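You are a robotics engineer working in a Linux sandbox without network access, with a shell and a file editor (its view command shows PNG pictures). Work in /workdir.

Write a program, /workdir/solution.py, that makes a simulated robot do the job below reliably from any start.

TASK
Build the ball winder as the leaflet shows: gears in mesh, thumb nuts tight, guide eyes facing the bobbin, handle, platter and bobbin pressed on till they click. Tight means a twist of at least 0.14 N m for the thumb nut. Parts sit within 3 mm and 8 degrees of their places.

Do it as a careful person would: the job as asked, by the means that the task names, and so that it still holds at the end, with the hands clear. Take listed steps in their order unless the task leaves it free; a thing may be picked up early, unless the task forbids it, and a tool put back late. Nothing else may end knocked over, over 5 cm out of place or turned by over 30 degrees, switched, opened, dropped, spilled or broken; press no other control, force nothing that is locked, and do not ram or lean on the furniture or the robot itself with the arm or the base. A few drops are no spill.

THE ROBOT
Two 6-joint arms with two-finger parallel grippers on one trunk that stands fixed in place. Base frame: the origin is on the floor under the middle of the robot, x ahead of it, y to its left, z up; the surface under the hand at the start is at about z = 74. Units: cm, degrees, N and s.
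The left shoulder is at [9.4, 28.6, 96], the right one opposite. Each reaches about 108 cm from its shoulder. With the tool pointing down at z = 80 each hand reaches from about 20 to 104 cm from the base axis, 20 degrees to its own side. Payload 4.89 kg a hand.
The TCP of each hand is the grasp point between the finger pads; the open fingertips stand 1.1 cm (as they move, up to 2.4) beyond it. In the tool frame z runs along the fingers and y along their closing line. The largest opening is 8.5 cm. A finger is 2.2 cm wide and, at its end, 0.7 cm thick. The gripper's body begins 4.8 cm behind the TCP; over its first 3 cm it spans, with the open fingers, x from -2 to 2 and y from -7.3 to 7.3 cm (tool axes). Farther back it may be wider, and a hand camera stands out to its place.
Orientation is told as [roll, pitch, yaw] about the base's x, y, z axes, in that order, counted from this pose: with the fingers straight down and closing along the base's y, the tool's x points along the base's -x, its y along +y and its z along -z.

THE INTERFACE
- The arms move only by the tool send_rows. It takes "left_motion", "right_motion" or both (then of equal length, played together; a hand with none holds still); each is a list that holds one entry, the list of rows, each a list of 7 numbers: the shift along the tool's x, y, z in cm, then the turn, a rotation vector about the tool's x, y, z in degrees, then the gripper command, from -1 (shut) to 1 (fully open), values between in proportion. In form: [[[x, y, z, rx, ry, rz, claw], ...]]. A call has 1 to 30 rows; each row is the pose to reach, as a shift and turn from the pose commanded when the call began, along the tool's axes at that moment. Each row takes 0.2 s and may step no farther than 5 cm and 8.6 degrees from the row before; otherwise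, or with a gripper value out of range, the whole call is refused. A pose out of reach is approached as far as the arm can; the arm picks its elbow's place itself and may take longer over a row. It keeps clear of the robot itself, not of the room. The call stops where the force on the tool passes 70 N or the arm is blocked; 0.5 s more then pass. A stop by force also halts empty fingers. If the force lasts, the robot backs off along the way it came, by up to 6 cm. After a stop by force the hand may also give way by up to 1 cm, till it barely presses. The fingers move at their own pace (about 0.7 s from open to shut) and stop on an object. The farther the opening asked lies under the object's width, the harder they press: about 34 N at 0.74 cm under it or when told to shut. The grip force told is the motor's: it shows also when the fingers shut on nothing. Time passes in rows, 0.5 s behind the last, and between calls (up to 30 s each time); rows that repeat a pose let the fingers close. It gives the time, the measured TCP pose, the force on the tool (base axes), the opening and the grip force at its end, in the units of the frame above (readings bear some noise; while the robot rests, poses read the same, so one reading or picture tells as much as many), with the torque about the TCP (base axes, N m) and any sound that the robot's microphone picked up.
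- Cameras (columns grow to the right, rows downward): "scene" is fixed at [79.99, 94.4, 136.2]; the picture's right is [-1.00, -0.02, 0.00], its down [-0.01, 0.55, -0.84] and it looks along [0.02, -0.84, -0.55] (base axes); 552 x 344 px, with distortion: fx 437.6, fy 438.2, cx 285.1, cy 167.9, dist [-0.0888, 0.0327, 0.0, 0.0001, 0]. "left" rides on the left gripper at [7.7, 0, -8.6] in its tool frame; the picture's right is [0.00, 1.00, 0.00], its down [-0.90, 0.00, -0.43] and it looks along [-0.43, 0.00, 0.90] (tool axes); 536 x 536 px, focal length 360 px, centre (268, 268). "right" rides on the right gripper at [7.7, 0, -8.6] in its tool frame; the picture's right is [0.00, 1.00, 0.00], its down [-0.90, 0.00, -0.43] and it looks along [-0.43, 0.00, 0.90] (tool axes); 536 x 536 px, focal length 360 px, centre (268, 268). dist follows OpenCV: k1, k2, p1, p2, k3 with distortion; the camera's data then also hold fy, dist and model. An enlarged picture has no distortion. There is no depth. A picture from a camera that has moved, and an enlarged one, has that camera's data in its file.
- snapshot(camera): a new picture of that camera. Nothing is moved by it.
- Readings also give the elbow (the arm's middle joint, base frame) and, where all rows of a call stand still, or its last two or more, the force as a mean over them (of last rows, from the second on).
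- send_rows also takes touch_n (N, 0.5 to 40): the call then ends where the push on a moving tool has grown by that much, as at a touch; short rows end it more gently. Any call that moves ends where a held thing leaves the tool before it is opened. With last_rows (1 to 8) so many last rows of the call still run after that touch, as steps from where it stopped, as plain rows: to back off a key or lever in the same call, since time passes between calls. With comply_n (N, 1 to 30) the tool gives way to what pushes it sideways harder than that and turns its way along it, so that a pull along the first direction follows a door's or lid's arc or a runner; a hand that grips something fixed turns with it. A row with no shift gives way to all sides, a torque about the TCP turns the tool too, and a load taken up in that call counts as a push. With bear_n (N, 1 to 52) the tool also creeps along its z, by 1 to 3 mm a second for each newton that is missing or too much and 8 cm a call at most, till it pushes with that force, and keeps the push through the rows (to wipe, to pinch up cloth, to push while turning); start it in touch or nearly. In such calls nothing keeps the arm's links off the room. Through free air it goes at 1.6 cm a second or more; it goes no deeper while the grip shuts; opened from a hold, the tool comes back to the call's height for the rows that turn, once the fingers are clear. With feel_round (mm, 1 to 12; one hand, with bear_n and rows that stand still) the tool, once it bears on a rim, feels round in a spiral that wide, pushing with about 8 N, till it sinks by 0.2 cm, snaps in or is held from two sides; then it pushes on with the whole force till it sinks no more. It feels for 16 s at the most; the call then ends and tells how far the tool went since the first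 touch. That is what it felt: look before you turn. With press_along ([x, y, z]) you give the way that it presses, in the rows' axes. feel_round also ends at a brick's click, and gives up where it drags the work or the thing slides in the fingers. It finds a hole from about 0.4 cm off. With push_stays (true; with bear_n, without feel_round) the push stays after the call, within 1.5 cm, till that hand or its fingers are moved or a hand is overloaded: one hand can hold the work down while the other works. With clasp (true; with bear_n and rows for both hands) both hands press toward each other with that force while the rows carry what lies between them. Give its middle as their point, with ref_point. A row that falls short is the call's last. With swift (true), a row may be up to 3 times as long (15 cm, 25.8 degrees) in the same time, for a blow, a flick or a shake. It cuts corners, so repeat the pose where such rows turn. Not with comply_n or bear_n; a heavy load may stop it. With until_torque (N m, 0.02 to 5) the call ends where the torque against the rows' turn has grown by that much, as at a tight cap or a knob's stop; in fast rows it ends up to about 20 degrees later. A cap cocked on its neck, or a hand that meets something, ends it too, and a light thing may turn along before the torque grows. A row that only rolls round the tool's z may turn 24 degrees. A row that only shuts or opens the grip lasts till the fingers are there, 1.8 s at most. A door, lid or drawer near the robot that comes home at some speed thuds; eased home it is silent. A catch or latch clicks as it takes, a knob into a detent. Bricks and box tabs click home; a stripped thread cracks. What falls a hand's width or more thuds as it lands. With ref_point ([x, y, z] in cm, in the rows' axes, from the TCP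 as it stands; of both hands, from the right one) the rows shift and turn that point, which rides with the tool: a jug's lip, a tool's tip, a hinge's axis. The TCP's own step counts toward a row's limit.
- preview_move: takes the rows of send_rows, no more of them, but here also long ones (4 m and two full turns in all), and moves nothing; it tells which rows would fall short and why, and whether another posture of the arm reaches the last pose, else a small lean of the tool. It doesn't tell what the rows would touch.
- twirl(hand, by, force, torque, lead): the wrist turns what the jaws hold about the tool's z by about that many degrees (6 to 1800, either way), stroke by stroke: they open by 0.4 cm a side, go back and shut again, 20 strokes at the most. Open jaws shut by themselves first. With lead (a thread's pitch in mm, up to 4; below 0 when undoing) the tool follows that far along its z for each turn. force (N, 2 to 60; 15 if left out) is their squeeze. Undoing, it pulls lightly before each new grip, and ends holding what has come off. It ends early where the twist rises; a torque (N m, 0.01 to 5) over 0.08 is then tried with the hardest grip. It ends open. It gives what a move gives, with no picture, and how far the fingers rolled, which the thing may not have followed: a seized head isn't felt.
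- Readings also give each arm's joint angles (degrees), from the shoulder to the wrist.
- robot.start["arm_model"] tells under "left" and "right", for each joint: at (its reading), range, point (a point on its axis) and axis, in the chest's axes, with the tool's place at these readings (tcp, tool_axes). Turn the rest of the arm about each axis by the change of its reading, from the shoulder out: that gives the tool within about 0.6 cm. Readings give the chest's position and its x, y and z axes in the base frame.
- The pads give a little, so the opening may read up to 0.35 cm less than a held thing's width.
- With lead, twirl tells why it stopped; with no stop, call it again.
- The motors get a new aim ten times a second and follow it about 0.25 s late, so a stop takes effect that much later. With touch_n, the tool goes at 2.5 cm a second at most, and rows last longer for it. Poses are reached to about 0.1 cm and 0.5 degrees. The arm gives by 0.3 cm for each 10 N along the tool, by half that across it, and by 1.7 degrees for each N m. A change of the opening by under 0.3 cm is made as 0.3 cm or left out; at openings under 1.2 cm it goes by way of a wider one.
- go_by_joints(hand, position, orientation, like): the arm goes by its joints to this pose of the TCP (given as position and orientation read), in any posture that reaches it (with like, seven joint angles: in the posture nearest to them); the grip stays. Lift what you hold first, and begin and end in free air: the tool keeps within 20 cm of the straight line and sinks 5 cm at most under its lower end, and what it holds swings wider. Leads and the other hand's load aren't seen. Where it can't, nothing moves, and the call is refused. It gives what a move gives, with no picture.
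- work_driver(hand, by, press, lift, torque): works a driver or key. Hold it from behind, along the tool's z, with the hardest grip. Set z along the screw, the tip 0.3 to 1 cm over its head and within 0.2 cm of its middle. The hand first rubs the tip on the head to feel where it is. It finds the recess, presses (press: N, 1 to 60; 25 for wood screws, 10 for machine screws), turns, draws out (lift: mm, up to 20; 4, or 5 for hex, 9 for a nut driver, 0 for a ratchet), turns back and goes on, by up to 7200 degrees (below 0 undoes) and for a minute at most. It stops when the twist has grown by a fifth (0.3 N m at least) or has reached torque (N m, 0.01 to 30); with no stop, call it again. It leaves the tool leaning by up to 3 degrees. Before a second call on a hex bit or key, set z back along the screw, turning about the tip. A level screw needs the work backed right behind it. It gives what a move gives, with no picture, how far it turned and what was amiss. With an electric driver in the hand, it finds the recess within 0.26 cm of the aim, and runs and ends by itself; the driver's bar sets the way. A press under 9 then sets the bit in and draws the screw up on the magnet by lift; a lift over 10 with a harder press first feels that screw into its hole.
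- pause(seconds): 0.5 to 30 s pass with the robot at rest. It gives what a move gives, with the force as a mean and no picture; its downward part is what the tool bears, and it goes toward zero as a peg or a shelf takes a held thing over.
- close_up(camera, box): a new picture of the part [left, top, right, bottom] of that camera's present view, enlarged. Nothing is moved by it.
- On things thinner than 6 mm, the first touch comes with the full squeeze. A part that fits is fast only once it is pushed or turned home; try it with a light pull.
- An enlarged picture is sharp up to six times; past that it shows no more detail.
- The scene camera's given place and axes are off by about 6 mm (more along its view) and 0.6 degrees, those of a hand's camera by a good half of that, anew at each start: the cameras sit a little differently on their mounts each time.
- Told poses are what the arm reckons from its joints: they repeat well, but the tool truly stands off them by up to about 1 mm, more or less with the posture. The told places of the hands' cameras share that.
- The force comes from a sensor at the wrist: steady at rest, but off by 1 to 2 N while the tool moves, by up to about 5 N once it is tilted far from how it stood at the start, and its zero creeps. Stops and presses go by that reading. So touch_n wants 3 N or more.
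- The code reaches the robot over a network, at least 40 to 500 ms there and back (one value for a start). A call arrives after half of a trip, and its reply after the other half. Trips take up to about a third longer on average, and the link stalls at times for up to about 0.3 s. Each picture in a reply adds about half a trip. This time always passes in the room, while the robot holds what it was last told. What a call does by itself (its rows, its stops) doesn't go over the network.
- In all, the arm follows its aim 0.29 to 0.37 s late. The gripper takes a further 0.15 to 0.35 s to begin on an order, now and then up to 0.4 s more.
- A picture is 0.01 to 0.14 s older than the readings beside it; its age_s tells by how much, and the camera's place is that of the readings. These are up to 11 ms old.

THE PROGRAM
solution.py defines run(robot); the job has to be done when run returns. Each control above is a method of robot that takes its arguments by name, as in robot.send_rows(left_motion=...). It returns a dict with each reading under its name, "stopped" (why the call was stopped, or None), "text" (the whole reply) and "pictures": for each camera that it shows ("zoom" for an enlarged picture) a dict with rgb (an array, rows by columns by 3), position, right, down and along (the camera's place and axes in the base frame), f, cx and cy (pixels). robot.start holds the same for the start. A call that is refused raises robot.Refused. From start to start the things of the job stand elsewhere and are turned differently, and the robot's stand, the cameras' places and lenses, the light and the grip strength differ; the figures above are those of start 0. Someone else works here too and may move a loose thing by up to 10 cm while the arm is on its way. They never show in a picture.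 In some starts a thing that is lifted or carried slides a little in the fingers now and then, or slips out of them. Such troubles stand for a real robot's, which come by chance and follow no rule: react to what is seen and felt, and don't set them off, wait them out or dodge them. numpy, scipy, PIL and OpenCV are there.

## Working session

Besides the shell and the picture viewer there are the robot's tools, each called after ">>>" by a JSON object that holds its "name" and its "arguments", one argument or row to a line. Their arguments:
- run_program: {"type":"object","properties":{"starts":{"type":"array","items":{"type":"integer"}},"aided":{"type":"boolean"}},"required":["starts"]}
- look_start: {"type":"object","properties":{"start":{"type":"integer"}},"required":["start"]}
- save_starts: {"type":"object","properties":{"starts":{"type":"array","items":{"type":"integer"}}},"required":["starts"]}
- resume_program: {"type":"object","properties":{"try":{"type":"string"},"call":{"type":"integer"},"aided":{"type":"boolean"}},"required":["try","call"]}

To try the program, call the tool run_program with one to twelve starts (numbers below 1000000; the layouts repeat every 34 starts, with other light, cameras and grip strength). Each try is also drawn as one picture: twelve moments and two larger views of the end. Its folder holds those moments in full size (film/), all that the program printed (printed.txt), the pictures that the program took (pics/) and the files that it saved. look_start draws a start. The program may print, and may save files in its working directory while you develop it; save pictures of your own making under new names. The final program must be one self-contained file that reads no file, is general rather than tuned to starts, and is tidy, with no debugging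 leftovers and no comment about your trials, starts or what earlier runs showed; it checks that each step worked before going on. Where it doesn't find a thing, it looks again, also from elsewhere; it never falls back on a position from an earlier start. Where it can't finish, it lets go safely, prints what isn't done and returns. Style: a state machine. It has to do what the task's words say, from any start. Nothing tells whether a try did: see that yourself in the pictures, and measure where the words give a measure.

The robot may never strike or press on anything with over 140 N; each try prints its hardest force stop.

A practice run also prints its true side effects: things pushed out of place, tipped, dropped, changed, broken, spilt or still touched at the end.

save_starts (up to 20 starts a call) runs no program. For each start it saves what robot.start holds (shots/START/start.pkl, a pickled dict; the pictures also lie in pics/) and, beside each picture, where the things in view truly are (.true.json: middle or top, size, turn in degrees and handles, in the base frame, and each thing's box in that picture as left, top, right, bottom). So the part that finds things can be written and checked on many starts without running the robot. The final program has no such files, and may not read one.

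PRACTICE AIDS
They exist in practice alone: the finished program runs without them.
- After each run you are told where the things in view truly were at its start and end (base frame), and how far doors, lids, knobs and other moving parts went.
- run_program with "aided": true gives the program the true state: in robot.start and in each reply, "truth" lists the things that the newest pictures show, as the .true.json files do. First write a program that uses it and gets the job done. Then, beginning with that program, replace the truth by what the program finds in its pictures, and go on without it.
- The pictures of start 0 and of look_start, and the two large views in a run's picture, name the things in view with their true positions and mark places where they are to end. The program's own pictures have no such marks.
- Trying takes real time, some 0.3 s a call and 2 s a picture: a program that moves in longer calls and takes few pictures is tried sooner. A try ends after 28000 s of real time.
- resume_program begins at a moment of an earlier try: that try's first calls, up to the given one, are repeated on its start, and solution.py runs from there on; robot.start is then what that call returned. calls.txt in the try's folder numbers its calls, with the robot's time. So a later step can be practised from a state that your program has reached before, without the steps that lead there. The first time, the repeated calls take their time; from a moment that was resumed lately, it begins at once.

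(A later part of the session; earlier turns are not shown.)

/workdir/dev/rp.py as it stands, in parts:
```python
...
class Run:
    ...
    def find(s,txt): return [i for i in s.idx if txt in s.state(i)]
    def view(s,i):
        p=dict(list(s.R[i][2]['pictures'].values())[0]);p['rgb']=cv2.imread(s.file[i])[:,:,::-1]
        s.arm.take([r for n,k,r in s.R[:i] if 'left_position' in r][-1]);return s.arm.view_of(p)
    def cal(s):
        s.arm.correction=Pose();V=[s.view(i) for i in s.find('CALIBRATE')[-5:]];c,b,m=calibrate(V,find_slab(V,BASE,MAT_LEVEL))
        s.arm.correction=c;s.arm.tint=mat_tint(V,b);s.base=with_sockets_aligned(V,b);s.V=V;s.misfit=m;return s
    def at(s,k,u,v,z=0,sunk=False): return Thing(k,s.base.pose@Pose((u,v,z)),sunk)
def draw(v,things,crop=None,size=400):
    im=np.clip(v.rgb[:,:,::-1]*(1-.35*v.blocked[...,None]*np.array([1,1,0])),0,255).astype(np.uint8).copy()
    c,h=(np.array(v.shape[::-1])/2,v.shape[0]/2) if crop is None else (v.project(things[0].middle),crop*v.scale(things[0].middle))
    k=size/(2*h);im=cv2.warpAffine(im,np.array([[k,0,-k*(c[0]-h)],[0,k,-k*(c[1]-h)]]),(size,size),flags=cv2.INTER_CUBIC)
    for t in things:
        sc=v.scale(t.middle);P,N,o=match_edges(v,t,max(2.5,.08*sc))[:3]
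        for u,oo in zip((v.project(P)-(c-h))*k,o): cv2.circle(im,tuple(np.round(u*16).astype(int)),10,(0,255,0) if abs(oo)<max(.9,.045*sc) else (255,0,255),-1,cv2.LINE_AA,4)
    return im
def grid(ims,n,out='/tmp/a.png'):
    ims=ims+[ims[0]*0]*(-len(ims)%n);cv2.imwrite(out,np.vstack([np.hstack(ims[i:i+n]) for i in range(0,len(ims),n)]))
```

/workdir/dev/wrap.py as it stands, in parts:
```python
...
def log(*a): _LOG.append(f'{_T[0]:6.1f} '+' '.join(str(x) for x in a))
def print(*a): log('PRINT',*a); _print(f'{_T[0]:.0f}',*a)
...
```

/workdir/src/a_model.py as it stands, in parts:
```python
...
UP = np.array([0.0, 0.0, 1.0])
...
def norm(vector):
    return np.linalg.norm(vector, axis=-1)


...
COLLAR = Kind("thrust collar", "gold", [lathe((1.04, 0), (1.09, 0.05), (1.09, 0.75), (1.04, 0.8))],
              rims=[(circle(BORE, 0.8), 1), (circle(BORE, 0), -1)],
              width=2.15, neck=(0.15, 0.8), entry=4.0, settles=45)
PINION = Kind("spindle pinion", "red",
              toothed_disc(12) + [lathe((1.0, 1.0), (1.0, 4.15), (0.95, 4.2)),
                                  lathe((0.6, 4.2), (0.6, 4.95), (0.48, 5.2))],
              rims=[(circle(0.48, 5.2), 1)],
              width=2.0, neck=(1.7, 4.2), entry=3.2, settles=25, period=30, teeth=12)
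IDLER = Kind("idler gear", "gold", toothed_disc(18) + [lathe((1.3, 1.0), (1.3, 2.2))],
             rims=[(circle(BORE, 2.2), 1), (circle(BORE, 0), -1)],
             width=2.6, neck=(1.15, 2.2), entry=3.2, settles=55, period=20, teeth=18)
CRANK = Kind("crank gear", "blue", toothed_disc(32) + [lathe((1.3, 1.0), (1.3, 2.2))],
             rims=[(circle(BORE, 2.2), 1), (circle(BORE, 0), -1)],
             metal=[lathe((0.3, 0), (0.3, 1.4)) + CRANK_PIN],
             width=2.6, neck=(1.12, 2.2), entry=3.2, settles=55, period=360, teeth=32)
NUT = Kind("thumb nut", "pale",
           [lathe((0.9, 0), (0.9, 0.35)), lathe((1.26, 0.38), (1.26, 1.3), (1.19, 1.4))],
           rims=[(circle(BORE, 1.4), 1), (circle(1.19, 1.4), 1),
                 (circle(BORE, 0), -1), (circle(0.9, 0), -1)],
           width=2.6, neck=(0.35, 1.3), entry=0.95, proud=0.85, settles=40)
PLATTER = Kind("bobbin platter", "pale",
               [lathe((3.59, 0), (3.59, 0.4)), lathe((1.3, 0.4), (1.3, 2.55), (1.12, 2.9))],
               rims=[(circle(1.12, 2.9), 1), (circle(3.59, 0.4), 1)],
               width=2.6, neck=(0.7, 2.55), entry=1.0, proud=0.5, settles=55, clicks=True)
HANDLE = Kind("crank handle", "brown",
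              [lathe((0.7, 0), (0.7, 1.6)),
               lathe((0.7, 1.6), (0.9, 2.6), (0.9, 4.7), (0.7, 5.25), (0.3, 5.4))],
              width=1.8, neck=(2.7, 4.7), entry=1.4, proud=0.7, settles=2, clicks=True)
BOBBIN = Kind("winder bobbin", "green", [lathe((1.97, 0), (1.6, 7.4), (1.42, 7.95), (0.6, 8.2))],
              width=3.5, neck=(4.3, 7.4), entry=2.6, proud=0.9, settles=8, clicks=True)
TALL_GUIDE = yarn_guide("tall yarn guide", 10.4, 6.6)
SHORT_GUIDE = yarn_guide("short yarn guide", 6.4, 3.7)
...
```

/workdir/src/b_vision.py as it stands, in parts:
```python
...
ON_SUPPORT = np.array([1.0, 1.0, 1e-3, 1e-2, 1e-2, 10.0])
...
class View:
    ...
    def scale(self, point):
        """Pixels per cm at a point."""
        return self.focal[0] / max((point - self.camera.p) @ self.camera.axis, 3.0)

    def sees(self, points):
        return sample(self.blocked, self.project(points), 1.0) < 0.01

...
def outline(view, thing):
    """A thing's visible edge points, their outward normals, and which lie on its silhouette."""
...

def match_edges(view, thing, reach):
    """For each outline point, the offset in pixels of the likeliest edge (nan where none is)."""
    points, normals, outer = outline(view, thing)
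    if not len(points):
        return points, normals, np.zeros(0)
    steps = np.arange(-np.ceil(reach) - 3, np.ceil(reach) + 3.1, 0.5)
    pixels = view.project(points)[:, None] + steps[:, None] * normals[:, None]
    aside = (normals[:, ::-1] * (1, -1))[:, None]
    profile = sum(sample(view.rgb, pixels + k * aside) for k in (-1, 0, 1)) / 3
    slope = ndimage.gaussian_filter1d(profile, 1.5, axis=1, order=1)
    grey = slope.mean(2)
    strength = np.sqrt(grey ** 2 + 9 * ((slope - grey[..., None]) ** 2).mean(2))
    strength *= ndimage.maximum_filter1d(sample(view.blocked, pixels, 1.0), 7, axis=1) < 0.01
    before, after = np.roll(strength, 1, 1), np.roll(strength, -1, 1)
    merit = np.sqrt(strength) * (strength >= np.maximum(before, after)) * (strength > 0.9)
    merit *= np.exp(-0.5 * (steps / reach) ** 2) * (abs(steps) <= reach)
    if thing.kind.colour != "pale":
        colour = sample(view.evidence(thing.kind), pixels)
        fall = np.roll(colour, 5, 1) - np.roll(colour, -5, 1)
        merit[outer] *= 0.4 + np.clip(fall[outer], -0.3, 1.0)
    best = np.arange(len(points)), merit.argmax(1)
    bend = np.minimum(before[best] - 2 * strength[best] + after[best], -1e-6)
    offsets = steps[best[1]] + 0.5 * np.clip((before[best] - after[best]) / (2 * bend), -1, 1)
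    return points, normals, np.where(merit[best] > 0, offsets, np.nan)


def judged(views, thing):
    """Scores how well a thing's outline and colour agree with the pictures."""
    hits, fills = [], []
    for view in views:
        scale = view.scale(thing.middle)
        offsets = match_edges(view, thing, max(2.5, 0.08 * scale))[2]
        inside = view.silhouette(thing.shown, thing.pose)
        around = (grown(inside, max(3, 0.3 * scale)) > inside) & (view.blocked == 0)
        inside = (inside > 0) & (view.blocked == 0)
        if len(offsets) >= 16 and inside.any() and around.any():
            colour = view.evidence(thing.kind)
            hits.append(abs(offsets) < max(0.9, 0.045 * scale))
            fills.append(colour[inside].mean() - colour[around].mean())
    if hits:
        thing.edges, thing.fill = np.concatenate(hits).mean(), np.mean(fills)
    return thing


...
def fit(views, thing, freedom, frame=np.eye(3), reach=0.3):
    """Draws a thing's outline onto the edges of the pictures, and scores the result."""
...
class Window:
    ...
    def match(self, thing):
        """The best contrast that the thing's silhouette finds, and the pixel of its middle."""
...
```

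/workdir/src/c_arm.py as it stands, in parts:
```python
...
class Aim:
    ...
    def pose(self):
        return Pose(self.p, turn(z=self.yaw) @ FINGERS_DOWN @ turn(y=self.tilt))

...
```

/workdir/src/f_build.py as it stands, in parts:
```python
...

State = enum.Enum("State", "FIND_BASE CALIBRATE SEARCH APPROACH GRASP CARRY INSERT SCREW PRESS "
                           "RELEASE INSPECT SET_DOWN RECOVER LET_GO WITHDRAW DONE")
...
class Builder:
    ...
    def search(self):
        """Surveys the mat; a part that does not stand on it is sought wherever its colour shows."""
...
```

View /tmp/a.png

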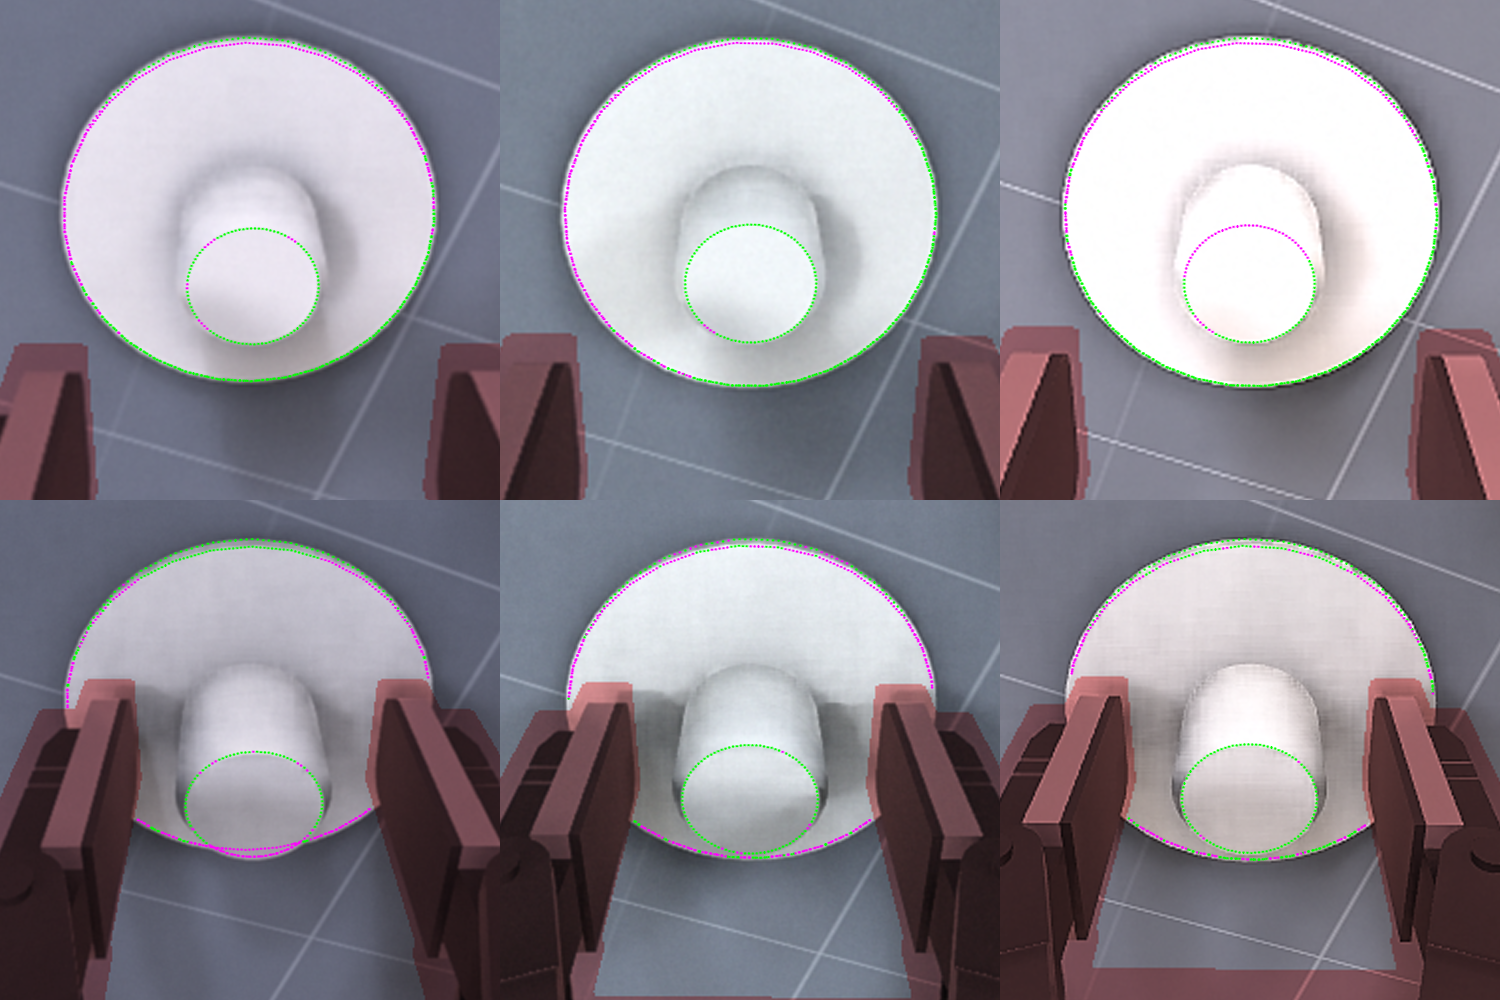

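View /workdir/runs/010_start107/film.png

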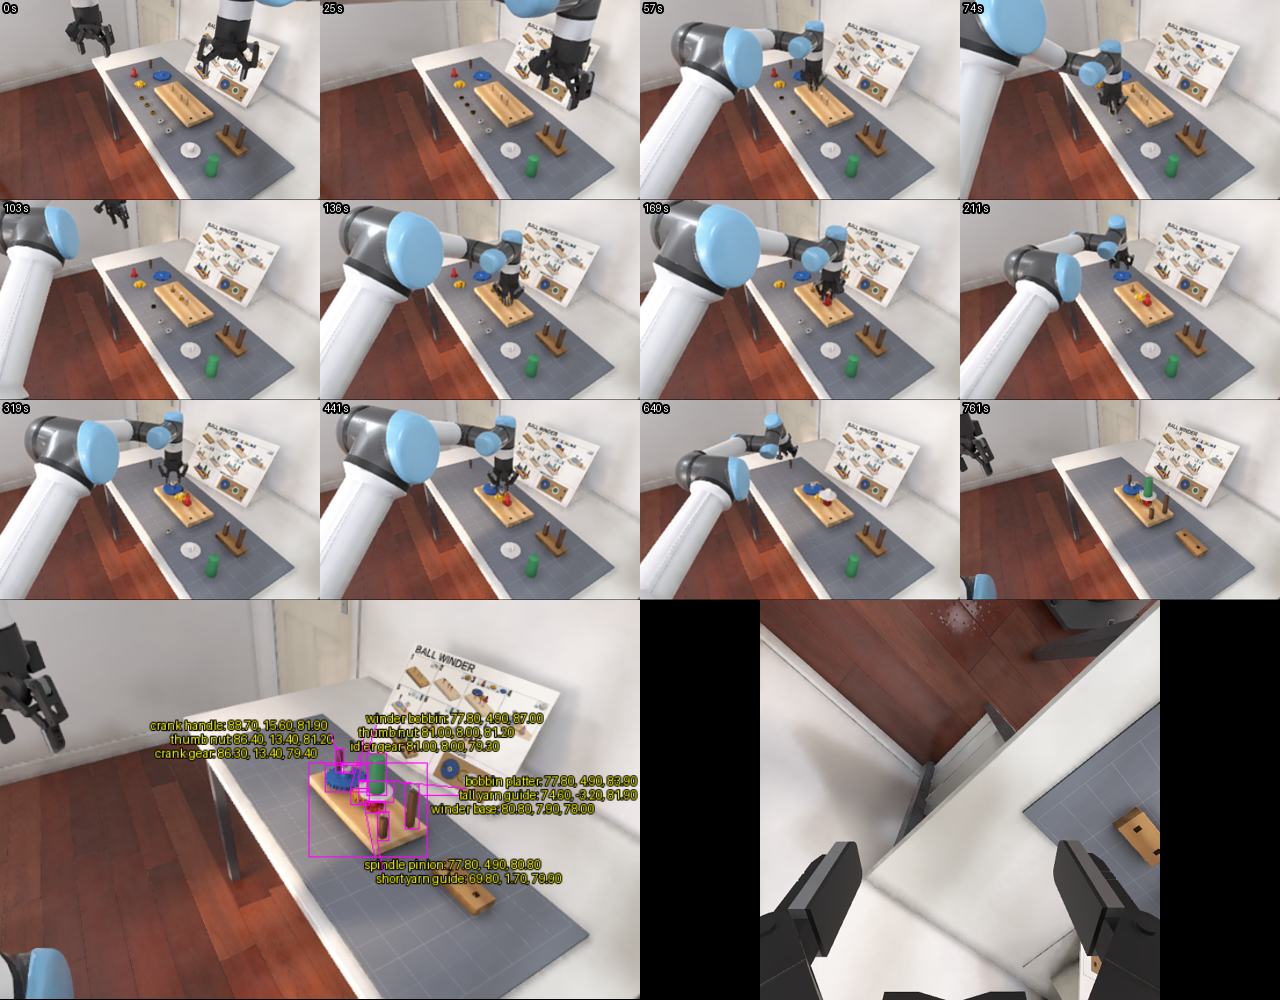

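```bash
cd /workdir && cat > dev/stats.py <<'E'
import glob,re,sys,collections,numpy as np
S=collections.defaultdict(list)
for f in sorted(sum((glob.glob(f'/workdir/runs/{a}_*/log.txt') for a in sys.argv[1:]),[])):
    st=kind=''
    for l in open(f):
        m=re.match(r' *[\d.]+ #\d+ ([A-Z_]+) (.*)',l)
        if m: st,kind=m.groups();continue
        m=re.search(r'(seen|follow|sits \w+|anyhow|base) ([a-z ]+) \[.*? e([\d.]+) f([-\d.]+)',l)
        if m: S[(m[2],m[1] if m[1]!='follow' else st.lower())].append((float(m[3]),float(m[4])))
        m=re.search(r'held .* e([\d.]+)/([\d.]+)',l)
        if m: S[(kind,'held')].append((float(m[2]),float(m[1])))
        m=re.search(r'felt True off goal \[(.*?)\]',l)
        if m and st=='INSERT': S[(kind,'touch z')].append((float(m[1].split()[2]),0))
for k in sorted(set(k for k,_ in S)):
    print(k)
    for (kk,w),v in sorted(S.items()):
        if kk==k:
            v=np.array(v);e=np.sort(v[:,0])
            print(f'    {w:10s} n{len(v):3d} low',e[:3],'med %.2f'%np.median(e),'hi',e[-2:] if w=='touch z' else '',' fill low',np.sort(v[:,1])[:3] if w not in('touch z',) else '')
E
python3 dev/stats.py 010
```

```text
bobbin platter
    approach   n 25 low [0.56 0.57 0.58] med 0.63 hi   fill low [0.86 0.87 0.87]
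    grasp      n 15 low [0.38 0.4  0.44] med 0.54 hi   fill low [0.83 0.84 0.84]
    held       n  7 low [0.89 0.92 0.93] med 0.93 hi   fill low [0.89 0.92 0.93]
    seen       n 31 low [0.66 0.67 0.69] med 0.90 hi   fill low [0.78 0.78 0.79]
    sits True  n  7 low [0.95 0.96 0.96] med 0.96 hi   fill low [0.92 0.92 0.92]
    touch z    n  7 low [0.21 0.24 0.25] med 0.25 hi [0.26 0.28]  fill low 
crank gear
    approach   n  8 low [0.85 0.88 0.89] med 0.92 hi   fill low [0.85 0.87 0.87]
    grasp      n  8 low [0.72 0.8  0.81] med 0.81 hi   fill low [0.88 0.91 0.91]
    held       n  8 low [0.98 0.98 0.99] med 0.99 hi   fill low [0.98 0.98 0.99]
    seen       n 14 low [0.83 0.86 0.87] med 0.89 hi   fill low [0.81 0.82 0.83]
    sits True  n  8 low [0.91 0.92 0.92] med 0.94 hi   fill low [0.94 0.94 0.94]
    touch z    n  8 low [0.03 0.05 0.06] med 0.08 hi [3.05 3.06]  fill low 
crank handle
    approach   n  8 low [0.99 1.   1.  ] med 1.00 hi   fill low [0.9  0.91 0.91]
    grasp      n  8 low [0.9  0.9  0.93] med 0.94 hi   fill low [0.84 0.87 0.87]
    held       n  7 low [0.98 0.99 0.99] med 1.00 hi   fill low [0.98 0.99 0.99]
    seen       n 32 low [0.91 0.92 0.94] med 1.00 hi   fill low [0.75 0.76 0.76]
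    sits True  n  7 low [0.99 1.   1.  ] med 1.00 hi   fill low [0.83 0.84 0.85]
    touch z    n  7 low [0.09 0.1  0.11] med 0.12 hi [0.16 1.09]  fill low 
guide block
    seen       n 32 low [0. 0. 0.] med 0.00 hi   fill low [0.8  0.8  0.82]
idler gear
    approach   n 10 low [0.88 0.89 0.91] med 0.95 hi   fill low [0.93 0.95 0.95]
    grasp      n 10 low [0.9  0.9  0.93] med 0.98 hi   fill low [0.95 0.96 0.96]
    held       n  8 low [0.99 0.99 0.99] med 1.00 hi   fill low [0.99 0.99 0.99]
    seen       n 14 low [0.76 0.79 0.8 ] med 0.85 hi   fill low [0.84 0.87 0.87]
    sits True  n  8 low [0.93 0.95 0.96] med 0.97 hi   fill low [0.9 0.9 0.9]
    touch z    n  8 low [-0.01  0.01  0.02] med 0.03 hi [0.89 1.5 ]  fill low 
project board
    seen       n 32 low [0.34 0.34 0.39] med 0.49 hi   fill low [-0.11 -0.11 -0.09]
short yarn guide
    approach   n  7 low [0.84 0.84 0.86] med 0.86 hi   fill low [0.72 0.73 0.73]
    grasp      n  7 low [0.89 0.93 0.93] med 0.95 hi   fill low [0.81 0.81 0.82]
    held       n  7 low [1. 1. 1.] med 1.00 hi   fill low [1. 1. 1.]
    seen       n 32 low [0.79 0.81 0.81] med 0.85 hi   fill low [0.63 0.64 0.64]
    sits True  n  7 low [0.92 0.94 0.97] med 0.98 hi   fill low [0.86 0.86 0.87]
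    touch z    n  7 low [0.09 0.15 0.15] med 0.16 hi [0.86 1.46]  fill low 
spindle pinion
    approach   n  9 low [0.27 0.92 0.92] med 0.94 hi   fill low [0.18 0.88 0.89]
    grasp      n  8 low [0.65 0.96 0.96] med 0.97 hi   fill low [0.86 0.91 0.91]
    held       n  8 low [0.96 0.98 0.99] med 0.99 hi   fill low [0.96 0.98 0.99]
    seen       n 12 low [0.83 0.85 0.87] med 0.92 hi   fill low [0.81 0.83 0.83]
    sits True  n  8 low [0.97 0.97 0.97] med 0.97 hi   fill low [0.94 0.94 0.94]
    touch z    n  8 low [0.02 0.04 0.04] med 0.04 hi [0.64 3.1 ]  fill low 
tall yarn guide
    approach   n  7 low [0.86 0.9  0.92] med 0.95 hi   fill low [0.66 0.71 0.71]
    grasp      n  7 low [0.79 0.8  0.83] med 0.88 hi   fill low [0.69 0.7  0.72]
    held       n  7 low [0.99 1.   1.  ] med 1.00 hi   fill low [0.99 1.   1.  ]
    seen       n 32 low [0.83 0.84 0.87] med 0.91 hi   fill low [0.73 0.73 0.73]
    sits True  n  7 low [0.92 0.93 0.95] med 0.95 hi   fill low [0.92 0.92 0.92]
    touch z    n  7 low [0.13 0.16 0.17] med 0.18 hi [0.19 0.2 ]  fill low 
thrust collar
    approach   n 27 low [0.12 0.79 0.83] med 0.93 hi   fill low [0.   0.83 0.83]
    grasp      n 26 low [0.23 0.42 0.91] med 0.93 hi   fill low [0.   0.   0.88]
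    held       n 24 low [1. 1. 1.] med 1.00 hi   fill low [1. 1. 1.]
    seen       n 27 low [0.64 0.68 0.68] med 0.80 hi   fill low [0.76 0.77 0.77]
    sits True  n 24 low [0.82 0.82 0.83] med 0.84 hi   fill low [0.77 0.78 0.8 ]
    touch z    n 24 low [0.06 0.08 0.08] med 0.12 hi [3.87 3.91]  fill low 
thumb nut
    approach   n 16 low [0.83 0.84 0.85] med 0.89 hi   fill low [0.66 0.69 0.7 ]
    grasp      n 16 low [0.88 0.9  0.9 ] med 0.91 hi   fill low [0.71 0.71 0.72]
    held       n 16 low [0.97 0.97 0.97] med 0.98 hi   fill low [0.97 0.97 0.97]
    seen       n 28 low [0.66 0.69 0.72] med 0.82 hi   fill low [0.64 0.64 0.65]
    sits True  n 16 low [0.91 0.91 0.91] med 0.93 hi   fill low [0.78 0.78 0.78]
    touch z    n 16 low [0.72 0.73 0.73] med 0.75 hi [0.78 0.79]  fill low 
winder base
    base       n222 low [0.56 0.6  0.67] med 1.00 hi   fill low [0.82 0.83 0.83]
winder bobbin
    approach   n  7 low [0.97 0.99 0.99] med 1.00 hi   fill low [0.96 0.97 0.97]
    grasp      n  7 low [0.78 0.82 0.89] med 0.96 hi   fill low [0.93 0.94 0.95]
    held       n  7 low [0.98 1.   1.  ] med 1.00 hi   fill low [0.98 1.   1.  ]
    seen       n 32 low [0.8  0.81 0.83] med 0.97 hi   fill low [0.92 0.92 0.92]
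    sits True  n  7 low [0.99 0.99 1.  ] med 1.00 hi   fill low [0.96 0.96 0.96]
    touch z    n  7 low [0.17 0.19 0.21] med 0.22 hi [0.23 0.25]  fill low 
```

```bash
cd /workdir && cat > dev/catch.py <<'E'
import glob,re,sys
for f in sorted(sum((glob.glob(f'/workdir/runs/{a}_*/log.txt') for a in sys.argv[1:]),[])):
    L=open(f).read().split('\n');idx=[i for i,l in enumerate(L) if re.match(r' *[\d.]+ #\d+ [A-Z]',l)]
    for a,b in zip(idx,idx[1:]):
        if 'INSERT' in L[a] and any('bear_n' in l for l in L[a:b]):
            print(f.split('/')[-2],L[a].split(None,3)[3],'|',re.sub(r'\s+',' ',L[a-1].split('held')[-1]).replace('spin','s').replace('slant','sl'),'| base',re.sub(r'\s+',' ',L[a-2].split('winder base')[-1]))
            out=[]
            for l in L[a+1:b]:
                if 'felt' in l: out.append('felt'+re.sub(r'\s+',' ',l.split('off goal')[1].split(']')[0])+']')
                elif 'pressed' in l: out.append(re.sub(r'\s+',' ',l.split('pressed')[1]))
                elif 'bear_n' in l: out.append('ROUND' if 'feel_round' in l else 'B')
            print('     ',' '.join(out),'->',L[b].split()[2], 'dt %.0f'%(float(L[b].split()[0])-float(L[a].split()[0])))
E
python3 dev/catch.py 010; grep -h "   cal " runs/010_*/log.txt | cut -c1-140; grep -h " base winder" runs/010_*/log.txt | awk '{print $NF}' | sort -n | awk '{a[NR]=$1} END{print a[int(NR/2)],a[int(NR*.9)],a[NR-1],a[NR]}'; grep -B3 -h "base winder.* e0.[5-7]" runs/010_*/log.txt | cut -c1-120 | grep -E "#[0-9]+ [A-Z]|base w"
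```

```text
010_start100 thrust collar |  [-0.03 0. 2.6 ] sl 0.0 s 167.6 -> [0.03 0. 2.49] sl -0.4 s 167.6 e1.00/1.00 | base  [-0.02 0.02 0. ] h0.0 l0.0 e1.00 f0.94 shift 0.03
      felt [0.04 0. 2.59] B  [ 0.02 -0.02 0.57] B -> PRESS dt 10
010_start100 idler gear |  [ 0.02 -0. 3.57] sl 0.1 s 180.0 -> [0.04 0. 3.6 ] sl -0.2 s 179.6 e0.99/0.99 | base  [-0.03 0.02 0. ] h0.0 l0.0 e1.00 f0.93 shift 0.04
      felt [ 0.04 -0.02 0.89] B  [ 0.06 -0.01 -0.01] -> PRESS dt 8
010_start101 thrust collar |  [ 0. -0. 2.57] sl -0.1 s -163.2 -> [ 0.07 -0. 2.41] sl -0.3 s -163.2 e1.00/1.00 | base  [-0. -0.01 0. ] h0.0 l0.0 e1.00 f0.95 shift 0.01
      felt [ 0. -0.02 3.91] B  [ 0. -0.01 2.07] B -> PRESS dt 8
010_start101 thrust collar |  [-0. -0. 2.59] sl -0.0 s -172.6 -> [ 0.05 -0. 2.46] sl -0.6 s -172.6 e1.00/1.00 | base  [ 0. -0.02 0. ] h-0.0 l0.0 e1.00 f0.96 shift 0.02
      felt [-0.02 -0.01 3.84] B  [-0.03 -0. 1.9 ] B -> PRESS dt 8
010_start101 crank gear |  [1.29 0. 3.63] sl -25.0 s -52.7 -> [ 1.29 -0. 3.56] sl -24.7 s -52.5 e1.00/1.00 | base  [ 0.04 -0. 0. ] h0.0 l0.0 e1.00 f0.95 shift 0.04
      felt [0.02 0.03 3.05] B  [-0.01 -0.01 1.2 ] B -> PRESS dt 9
010_start102 short yarn guide |  [ 0.37 -0. 6.23] sl -4.7 s 90.0 -> [0.31 0. 6.14] sl -2.9 s 90.0 e1.00/1.00 | base  [0.04 0.01 0. ] h0.1 l0.0 e1.00 f0.94 shift 0.11
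      felt [ 0.05 -0.05 1.46] B  [ 0.01 -0.03 0.44] B -> PRESS dt 10
010_start103 thrust collar |  [0.02 0. 2.59] sl -0.1 s 164.9 -> [0.09 0. 2.48] sl -0.3 s 164.9 e1.00/1.00 | base  [-0.01 -0.02 0. ] h0.0 l0.0 e1.00 f0.95 shift 0.03
      felt [0. 0.01 3.87] B  [ 0.01 -0.01 2.02] B -> PRESS dt 8
010_start103 crank gear |  [ 1.28 -0. 3.57] sl -25.0 s -43.0 -> [1.31 0. 3.51] sl -24.8 s -43.0 e0.99/0.99 | base  [ 0.01 -0.01 0. ] h0.1 l0.0 e1.00 f0.96 shift 0.03
      felt [ 0.06 -0.05 3.06] B  [-0.02 -0.03 1.17] B -> PRESS dt 8
010_start103 crank handle |  [ 2.67 -0. 4.68] sl -45.1 s -177.5 -> [2.75 0. 4.57] sl -45.8 s -177.4 e0.99/0.99 | base  [ 0.01 -0.03 0. ] h0.4 l0.0 e1.00 f0.93 shift 0.11
      felt [-0.06 -0.09 1.09] B  [ 0. -0.09 0.1 ] -> PRESS dt 5
010_start104 spindle pinion |  [1.55 0. 4.15] sl -34.7 s 135.2 -> [ 1.61 -0. 3.98] sl -34.3 s 124.8 e1.00/1.00 | base  [-0.01 -0.01 0. ] h0.0 l0.0 e1.00 f0.93 shift 0.02
      felt [ 0.01 -0.01 3.1 ] B  [-0.01 0.01 2.27] B -> PRESS dt 11
010_start105 thrust collar |  [-0.06 -0. 2.61] sl 0.1 s 131.7 -> [0.05 0. 2.48] sl -0.0 s 131.7 e1.00/1.00 | base  [-0.02 0.01 0. ] h-0.0 l0.0 e0.98 f0.95 shift 0.02
      felt [ 0.01 -0.02 3.85] B  [ 0.01 -0.05 1.62] B -> PRESS dt 10
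010_start105 idler gear |  [-0.05 0. 3.57] sl -0.0 s -179.8 -> [-0.01 0. 3.54] sl -0.1 s -179.9 e1.00/1.00 | base  [-0. 0.01 -0. ] h-0.0 l0.0 e1.00 f0.97 shift 0.02
      felt [ 0.03 -0.03 1.5 ] B  [ 0.03 -0.01 0.02] -> PRESS dt 8
010_start105 crank gear |  [1.24 0. 3.58] sl -24.9 s -52.5 -> [1.26 0. 3.52] sl -24.7 s -52.5 e1.00/1.00 | base  [-0.01 0.02 0. ] h0.0 l0.0 e1.00 f0.98 shift 0.03
      felt [ 0.01 -0.03 1.57] B  [ 0.01 -0.06 0.65] B -> PRESS dt 12
010_start105 short yarn guide |  [ 0.29 -0. 6.25] sl -5.1 s 90.0 -> [0.23 0. 6.12] sl -3.1 s 90.0 e1.00/1.00 | base  [-0.04 0.01 0. ] h0.1 l0.0 e1.00 f0.99 shift 0.05
      felt [ 0.03 -0.04 0.86] B  [ 0.04 -0.04 0.14] -> PRESS dt 8
010_start106 thrust collar |  [-0.01 -0. 2.59] sl -0.1 s 162.6 -> [ 0.05 -0. 2.51] sl -0.3 s 162.6 e1.00/1.00 | base  [ 0.03 -0.02 -0. ] h-0.0 l0.0 e1.00 f0.97 shift 0.04
      felt [-0. -0.03 3.11] B  [ 0.02 -0.01 1.72] B -> PRESS dt 11
010_start107 spindle pinion |  [0.13 0. 4.26] sl -5.2 s 169.9 -> [ 0.18 -0. 4.19] sl -5.7 s 169.0 e0.98/0.98 | base  [ 0.02 -0.01 -0. ] h0.0 l0.0 e1.00 f0.93 shift 0.03
      felt [0.05 0.04 0.64] B  [0.07 0.05 0.05] -> PRESS dt 7
010_start107 idler gear |  [-0.07 -0. 3.6 ] sl 0.2 s -179.9 -> [-0.05 -0. 3.56] sl -0.2 s 179.7 e1.00/1.00 | base  [ 0.01 0.13 -0. ] h-0.1 l0.0 e0.56 f0.98 shift 0.15
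      felt [0.04 0.06 0.49] B  [0.01 0.03 0.02] -> PRESS dt 7
  21.4    cal [-0.58 -0.15  0.97] [-0.28  0.23 -0.04] [79.77  6.91 74.53] 44.6 misfit 0.08 [1. 1. 1. 1. 1.]
  19.0    cal [ 0.17  0.4  -0.51] [ 0.08  0.2  -0.42] [84.21 11.92 74.65] 45.07 misfit 0.11 [1. 1. 1. 1. 1.]
  22.5    cal [0.33 0.25 0.27] [ 0.36 -0.23 -0.04] [84.22 11.9  74.6 ] 44.89 misfit 0.07 [1. 1. 1. 1. 1.]
  18.5    cal [-0.01  0.39  0.18] [ 0.17 -0.24 -0.2 ] [84.27 11.86 74.68] 44.97 misfit 0.10 [1. 1. 1. 1. 1.]
  20.8    cal [-0.3  -0.03  0.13] [ 0.1  -0.28  0.09] [84.29 11.89 74.7 ] 44.97 misfit 0.15 [1. 1. 1. 1. 1.]
  22.7    cal [-0.06  0.02 -0.13] [-0.18  0.12 -0.05] [82.62 10.45 74.5 ] 44.88 misfit 0.10 [1. 1. 1. 1. 1.]
  23.2    cal [0.34 0.2  0.42] [ 0.28 -0.67  0.4 ] [84.24 12.05 74.66] 45.01 misfit 0.09 [1. 1. 1. 1. 1.]
  18.2    cal [ 0.19  0.15 -0.08] [-0.23  0.21  0.25] [80.84  7.79 74.53] 44.84 misfit 0.16 [1.   1.   0.98 0.96 1.  ]
0.04 0.09 0.22 0.25
  45.9 #24 GRASP thrust collar
  47.8 #26 CARRY thrust collar
  51.2    base winder base [0.02 0.19 0.  ] h-0.0 l0.0 e0.69 f0.95 shift 0.19
  72.5 #44 GRASP thrust collar
  74.3 #46 CARRY thrust collar
  77.7    base winder base [-0.03  0.16 -0.  ] h-0.0 l0.0 e0.67 f0.98 shift 0.17
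 181.7 #117 GRASP idler gear
 183.5 #119 CARRY idler gear
 189.1    base winder base [ 0.01  0.13 -0.  ] h-0.1 l0.0 e0.56 f0.98 shift 0.15
 212.8 #139 GRASP crank gear
 214.7 #141 CARRY crank gear
 218.5    base winder base [ 0.    0.21 -0.  ] h-0.0 l0.0 e0.79 f0.95 shift 0.21
 239.4 #159 GRASP thumb nut
 241.3 #161 CARRY thumb nut
 245.2    base winder base [ 0.03  0.05 -0.  ] h-0.7 l0.0 e0.67 f0.91 shift 0.25
 431.0 #186 GRASP thumb nut
 432.9 #188 CARRY thumb nut
 438.0    base winder base [ 0.06  0.03 -0.  ] h0.4 l0.0 e0.60 f0.98 shift 0.17
 674.2 #253 GRASP winder bobbin
 676.1 #255 CARRY winder bobbin
 681.1    base winder base [0.04 0.18 0.  ] h0.1 l0.0 e0.75 f0.91 shift 0.21
```

```bash
cd /workdir && cat > /tmp/t.py <<'E'
exec(open('/workdir/dev/rp.py').read())
ims=[]
r=Run('010_start107').cal()
for i in r.find('CARRY thrust')[:1]+r.find('CARRY idler')[:1]+r.find('CARRY thumb')[:1]:
    v=r.view(i);t=judged([v],r.base.at(r.base.pose));print(i,t.edges,t.fill);ims.append(draw(v,[t],None,536))
grid(ims,3)
E
python3 /tmp/t.py
```

```text
29 0.9922077922077922 0.9387647
123 0.9584352078239609 0.86934453
164 0.96875 0.6033088
```

View /tmp/a.png

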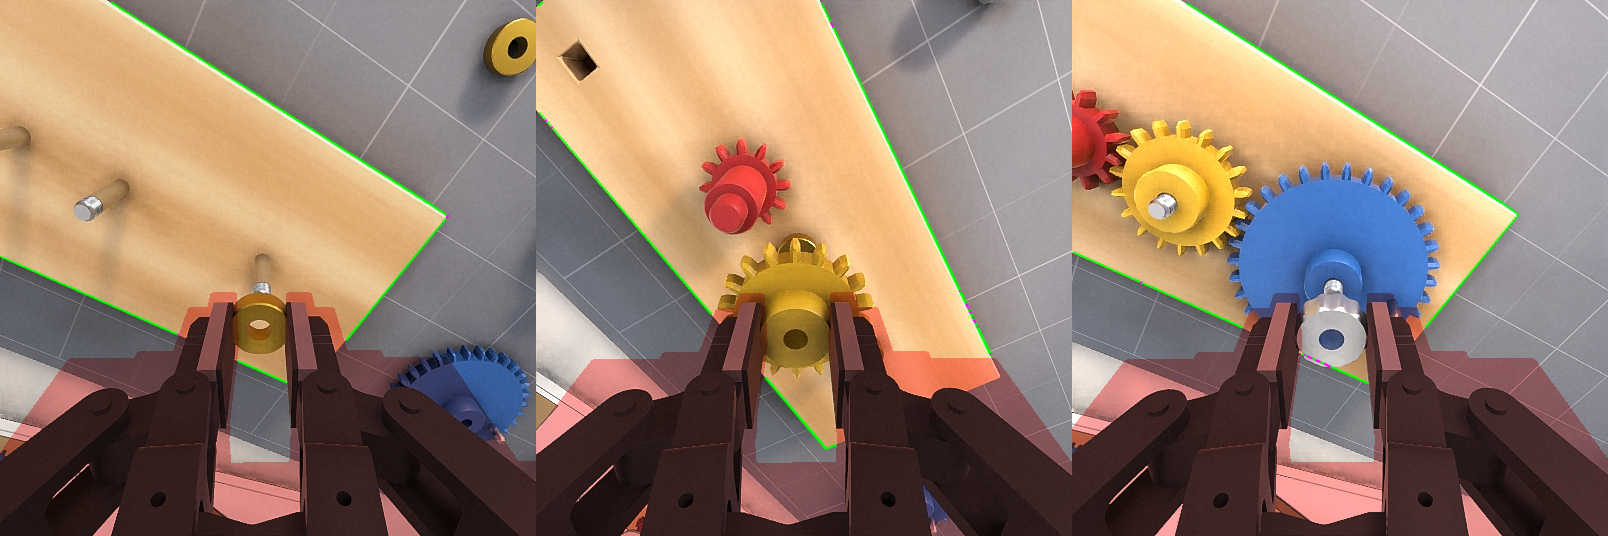

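```bash
cd /workdir && cat > dev/bias.py <<'E'
exec(open('/workdir/dev/rp.py').read())
import collections
LAY={COLLAR:[(-13,-14),(-7,-14),(-1,-14)],NUT:[(6,-14),(12.5,-14)],CRANK:[(-26,4)],IDLER:[(-24,-10)],PINION:[(-34,-9)],HANDLE:[(-38,3)],PLATTER:[(24,-11.5)],BOBBIN:[(35,-11)],SHORT_GUIDE:[(25.5,3)],TALL_GUIDE:[(32.5,3)]}
exec(sys.argv[1] if len(sys.argv)>1 else '')
S=collections.defaultdict(list)
for d in sorted(glob.glob('/workdir/runs/010_*')):
    r=Run(os.path.basename(d)).cal();print(d[-3:],r.base.pose.p,round(r.base.pose.heading,2),'%.2f'%r.misfit,end=' | ')
    for k,ps in LAY.items():
        for w,ids in (('far',r.find('SEARCH')[:4]),('app',r.find('APPROACH '+k.name)[:len(ps)]),('grasp',r.find('GRASP '+k.name)[:len(ps)])):
            for i in ids:
                v=r.cache.setdefault(i,None) or r.view(i);r.cache[i]=v
                for p in ps:
                    t0=r.at(k,*p,.4*bool(k.tenon),bool(k.tenon))
                    if not v.sees(t0.pose(np.vstack(k.pieces))).mean()>(.99 if w=='far' else .3): continue
                    if w!='far' and norm((t0.middle-v.tool(2*UP))[:2])>3: continue
                    t=fit([v],t0,ON_SUPPORT)
                    if t.fill<.5: continue
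                    P,N,o=match_edges(v,t,2.5);outer=outline(v,t)[2];sc=v.scale(t.middle)
                    away=(t0.middle-v.camera.p)*(1,1,0);away/=norm(away)
                    S[k.name,w].append((np.nanmedian(o[outer]),sc,t.edges,(t.pose.p-t0.pose.p)@away,norm(t.pose.p-t0.pose.p)))
print()
for k in LAY:
    print(f'{k.name:17s}',' | '.join(f'{w} sc{a[:,1].mean():.0f} off {a[:,0].mean():+.2f}px e{a[:,2].min():.2f}/{a[:,2].mean():.2f} aw{a[:,3].mean():+.2f} d{a[:,4].mean():.2f}' for w in('far','app','grasp') for a in [np.array(S[k.name,w])] if len(a)))
E
cat > /tmp/lin.py <<'E'
import inspect
_s=open('/workdir/src/b_vision.py').read();_s=_s[_s.index('def match_edges'):_s.index('def judged')]
exec(_s.replace('''    slope = ndimage.gaussian_filter1d(profile, 1.5, axis=1, order=1)
''','''    light = profile ** 2 / (2 * profile.mean(1, keepdims=True) + 1)
    slope = ndimage.gaussian_filter1d(light, 1.5, axis=1, order=1)
'''))
E
(python3 dev/bias.py > /tmp/o1 & python3 dev/bias.py "exec(open('/tmp/lin.py').read())" > /tmp/o2; wait); cat /tmp/o1 /tmp/o2
```

```text
100 [79.77  6.91 74.53] -135.4 0.08 | 101 [84.21 11.92 74.65] -134.93 0.11 | 102 [84.22 11.9  74.6 ] -135.11 0.07 | 103 [84.27 11.86 74.68] -135.03 0.10 | 104 [84.29 11.89 74.7 ] -135.03 0.15 | 105 [82.62 10.45 74.5 ] -135.12 0.10 | 106 [84.24 12.05 74.66] -134.99 0.09 | 107 [80.84  7.79 74.53] -135.16 0.16 | 
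thrust collar     far sc10 off -0.13px e0.62/0.86 aw+0.03 d0.05 | app sc22 off +0.10px e0.82/0.92 aw+0.05 d0.06 | grasp sc28 off +0.32px e0.90/0.93 aw+0.07 d0.08
thumb nut         far sc10 off -0.27px e0.68/0.84 aw+0.04 d0.07 | app sc21 off -0.22px e0.83/0.88 aw+0.06 d0.06 | grasp sc28 off +0.07px e0.88/0.91 aw+0.09 d0.09
crank gear        far sc8 off -0.01px e0.88/0.94 aw+0.10 d0.11 | app sc23 off +0.32px e0.85/0.91 aw+0.04 d0.06 | grasp sc28 off +0.31px e0.72/0.82 aw+0.03 d0.06
idler gear        far sc10 off -0.12px e0.92/0.95 aw+0.06 d0.07 | app sc21 off +0.03px e0.88/0.95 aw+0.04 d0.06 | grasp sc27 off +0.18px e0.89/0.96 aw+0.07 d0.08
spindle pinion    far sc10 off -0.13px e0.93/0.96 aw+0.06 d0.07 | app sc20 off -0.00px e0.92/0.94 aw+0.06 d0.08 | grasp sc29 off +0.15px e0.95/0.97 aw+0.11 d0.12
crank handle      far sc8 off -0.24px e0.90/0.98 aw+0.05 d0.09 | app sc23 off -0.20px e0.99/1.00 aw+0.02 d0.06 | grasp sc27 off +0.04px e0.90/0.96 aw+0.10 d0.12
bobbin platter    far sc10 off +0.19px e0.76/0.92 aw+0.05 d0.08 | app sc20 off +0.57px e0.61/0.65 aw+0.06 d0.07 | grasp sc29 off +0.96px e0.44/0.63 aw+0.06 d0.06
winder bobbin     far sc10 off -0.21px e0.96/0.99 aw-0.01 d0.06 | app sc18 off +0.08px e0.97/0.99 aw+0.04 d0.07 | grasp sc27 off +0.73px e0.60/0.85 aw+0.11 d0.12
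short yarn guide  far sc9 off -0.09px e0.78/0.86 aw+0.06 d0.08 | app sc18 off +0.15px e0.83/0.87 aw+0.02 d0.05 | grasp sc27 off +0.41px e0.91/0.94 aw+0.05 d0.06
tall yarn guide   far sc9 off -0.12px e0.81/0.90 aw+0.04 d0.08 | app sc16 off +0.06px e0.87/0.94 aw-0.01 d0.04 | grasp sc26 off +0.55px e0.79/0.85 aw+0.11 d0.12
100 [79.77  6.9  74.51] -135.39 0.09 | 101 [84.21 11.91 74.65] -134.93 0.13 | 102 [84.22 11.9  74.59] -135.12 0.09 | 103 [84.27 11.85 74.66] -135.03 0.11 | 104 [84.28 11.89 74.69] -135.03 0.19 | 105 [82.62 10.44 74.49] -135.12 0.12 | 106 [84.23 12.05 74.65] -134.98 0.11 | 107 [80.83  7.79 74.53] -135.15 0.18 | 
thrust collar     far sc10 off +0.01px e0.59/0.89 aw+0.05 d0.07 | app sc21 off +0.34px e0.93/0.95 aw+0.05 d0.06 | grasp sc28 off +0.45px e0.90/0.94 aw+0.08 d0.08
thumb nut         far sc10 off -0.36px e0.71/0.86 aw+0.04 d0.07 | app sc21 off -0.28px e0.85/0.88 aw+0.06 d0.06 | grasp sc28 off +0.09px e0.88/0.91 aw+0.09 d0.09
crank gear        far sc8 off +0.05px e0.84/0.90 aw+0.09 d0.10 | app sc22 off +0.41px e0.75/0.87 aw+0.02 d0.06 | grasp sc28 off +0.46px e0.61/0.73 aw+0.02 d0.06
idler gear        far sc10 off -0.28px e0.69/0.86 aw+0.06 d0.07 | app sc21 off -0.11px e0.93/0.95 aw+0.04 d0.06 | grasp sc27 off +0.15px e0.95/0.98 aw+0.07 d0.08
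spindle pinion    far sc10 off -0.06px e0.89/0.93 aw+0.07 d0.08 | app sc20 off -0.01px e0.88/0.90 aw+0.06 d0.08 | grasp sc29 off +0.49px e0.83/0.90 aw+0.13 d0.13
crank handle      far sc8 off -0.03px e0.98/0.99 aw+0.07 d0.09 | app sc23 off -0.02px e0.99/1.00 aw+0.00 d0.07 | grasp sc27 off +0.18px e0.84/0.91 aw+0.07 d0.10
bobbin platter    far sc10 off +0.13px e0.90/0.97 aw+0.06 d0.08 | app sc20 off +0.58px e0.59/0.63 aw+0.06 d0.07 | grasp sc29 off +0.84px e0.40/0.56 aw+0.07 d0.08
winder bobbin     far sc10 off -0.30px e0.89/0.94 aw-0.01 d0.06 | app sc18 off +0.14px e0.96/0.98 aw+0.05 d0.07 | grasp sc27 off +0.73px e0.50/0.70 aw+0.12 d0.14
short yarn guide  far sc9 off -0.02px e0.77/0.86 aw+0.07 d0.09 | app sc18 off +0.24px e0.72/0.81 aw+0.02 d0.05 | grasp sc27 off +0.55px e0.80/0.83 aw+0.06 d0.07
tall yarn guide   far sc9 off -0.04px e0.86/0.92 aw+0.06 d0.09 | app sc16 off +0.17px e0.86/0.91 aw-0.00 d0.04 | grasp sc26 off +0.55px e0.77/0.84 aw+0.07 d0.09
```

```bash
cd /workdir && for b in 0.12 0.2; do python3 dev/bias.py "b=$b;BASE.pieces[0]=np.vstack([slab(29,13,.8+b,2.8-b),slab(29-2*b,13-2*b,.8,2.8)])" > /tmp/o$b & done; wait; cat /tmp/o0.12 /tmp/o0.2 | cut -c1-260
```

```text
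100 [79.77  6.92 74.49] -135.47 0.12 | 101 [84.22 11.93 74.61] -135.01 0.15 | 102 [84.23 11.91 74.56] -135.16 0.14 | 103 [84.27 11.87 74.64] -135.12 0.16 | 104 [84.29 11.89 74.65] -135.11 0.17 | 105 [82.62 10.46 74.47] -135.19 0.12 | 106 [84.24 12.06 74.62] -1
thrust collar     far sc10 off -0.15px e0.57/0.85 aw-0.02 d0.05 | app sc22 off -0.11px e0.72/0.89 aw+0.01 d0.03 | grasp sc28 off -0.08px e0.88/0.92 aw+0.01 d0.04
thumb nut         far sc10 off -0.31px e0.69/0.85 aw-0.00 d0.06 | app sc21 off -0.41px e0.77/0.85 aw+0.03 d0.04 | grasp sc28 off -0.30px e0.87/0.89 aw+0.04 d0.05
crank gear        far sc8 off -0.11px e0.86/0.92 aw-0.03 d0.07 | app sc23 off -0.13px e0.87/0.95 aw+0.06 d0.09 | grasp sc28 off -0.18px e0.79/0.95 aw+0.06 d0.09
idler gear        far sc10 off -0.17px e0.89/0.94 aw-0.01 d0.05 | app sc21 off -0.23px e0.83/0.91 aw-0.00 d0.06 | grasp sc28 off -0.30px e0.91/0.96 aw+0.01 d0.07
spindle pinion    far sc10 off -0.16px e0.91/0.95 aw-0.03 d0.06 | app sc20 off -0.17px e0.91/0.94 aw+0.02 d0.08 | grasp sc29 off -0.32px e0.94/0.98 aw+0.02 d0.09
crank handle      far sc8 off -0.29px e0.81/0.97 aw-0.11 d0.13 | app sc23 off -0.30px e0.96/0.99 aw+0.07 d0.10 | grasp sc27 off -0.12px e0.94/0.98 aw+0.13 d0.15
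bobbin platter    far sc10 off +0.12px e0.87/0.96 aw+0.02 d0.07 | app sc20 off +0.18px e0.81/0.90 aw+0.06 d0.07 | grasp sc29 off -0.08px e0.88/0.92 aw+0.06 d0.07
winder bobbin     far sc10 off -0.24px e0.86/0.98 aw+0.02 d0.07 | app sc18 off -0.14px e0.96/0.98 aw+0.07 d0.08 | grasp sc27 off -0.10px e0.97/1.00 aw+0.08 d0.09
short yarn guide  far sc9 off -0.12px e0.77/0.86 aw-0.00 d0.06 | app sc18 off +0.06px e0.86/0.91 aw+0.04 d0.05 | grasp sc28 off +0.11px e0.84/0.90 aw+0.03 d0.05
tall yarn guide   far sc9 off -0.17px e0.85/0.91 aw-0.03 d0.07 | app sc16 off -0.01px e0.86/0.95 aw-0.02 d0.05 | grasp sc26 off +0.23px e0.91/0.95 aw+0.06 d0.08
100 [79.77  6.92 74.46] -135.53 0.16 | 101 [84.22 11.93 74.58] -135.07 0.23 | 102 [84.23 11.92 74.52] -135.19 0.20 | 103 [84.27 11.87 74.61] -135.18 0.21 | 104 [84.29 11.89 74.62] -135.16 0.20 | 105 [82.63 10.46 74.44] -135.25 0.16 | 106 [84.24 12.06 74.57] -1
thrust collar     far sc10 off -0.17px e0.57/0.85 aw-0.06 d0.08 | app sc22 off -0.25px e0.68/0.87 aw-0.03 d0.04 | grasp sc29 off -0.34px e0.82/0.90 aw-0.03 d0.06
thumb nut         far sc10 off -0.33px e0.72/0.85 aw-0.03 d0.07 | app sc21 off -0.55px e0.71/0.81 aw+0.01 d0.04 | grasp sc29 off -0.57px e0.81/0.87 aw-0.00 d0.04
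crank gear        far sc8 off -0.18px e0.83/0.91 aw-0.10 d0.12 | app sc23 off -0.46px e0.62/0.82 aw+0.07 d0.12 | grasp sc28 off -0.72px e0.47/0.69 aw+0.07 d0.12
idler gear        far sc10 off -0.21px e0.87/0.93 aw-0.05 d0.07 | app sc21 off -0.43px e0.75/0.85 aw-0.04 d0.08 | grasp sc28 off -0.59px e0.70/0.79 aw-0.03 d0.09
spindle pinion    far sc10 off -0.19px e0.90/0.95 aw-0.09 d0.10 | app sc20 off -0.29px e0.85/0.90 aw-0.00 d0.08 | grasp sc29 off -0.70px e0.63/0.85 aw-0.04 d0.10
crank handle      far sc8 off -0.32px e0.69/0.95 aw-0.20 d0.21 | app sc23 off -0.36px e0.85/0.93 aw+0.11 d0.15 | grasp sc27 off -0.25px e0.86/0.94 aw+0.15 d0.18
bobbin platter    far sc10 off +0.07px e0.94/0.97 aw-0.01 d0.08 | app sc21 off -0.09px e0.87/0.89 aw+0.05 d0.07 | grasp sc30 off -0.80px e0.78/0.87 aw+0.06 d0.07
winder bobbin     far sc10 off -0.27px e0.87/0.98 aw+0.04 d0.08 | app sc18 off -0.33px e0.90/0.95 aw+0.08 d0.09 | grasp sc27 off -0.69px e0.66/0.86 aw+0.08 d0.08
short yarn guide  far sc9 off -0.13px e0.76/0.85 aw-0.03 d0.08 | app sc18 off +0.00px e0.84/0.89 aw+0.05 d0.06 | grasp sc28 off -0.13px e0.74/0.86 aw+0.01 d0.06
tall yarn guide   far sc9 off -0.18px e0.85/0.89 aw-0.06 d0.08 | app sc16 off -0.08px e0.87/0.95 aw-0.03 d0.07 | grasp sc26 off -0.00px e0.94/0.96 aw+0.02 d0.06
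```

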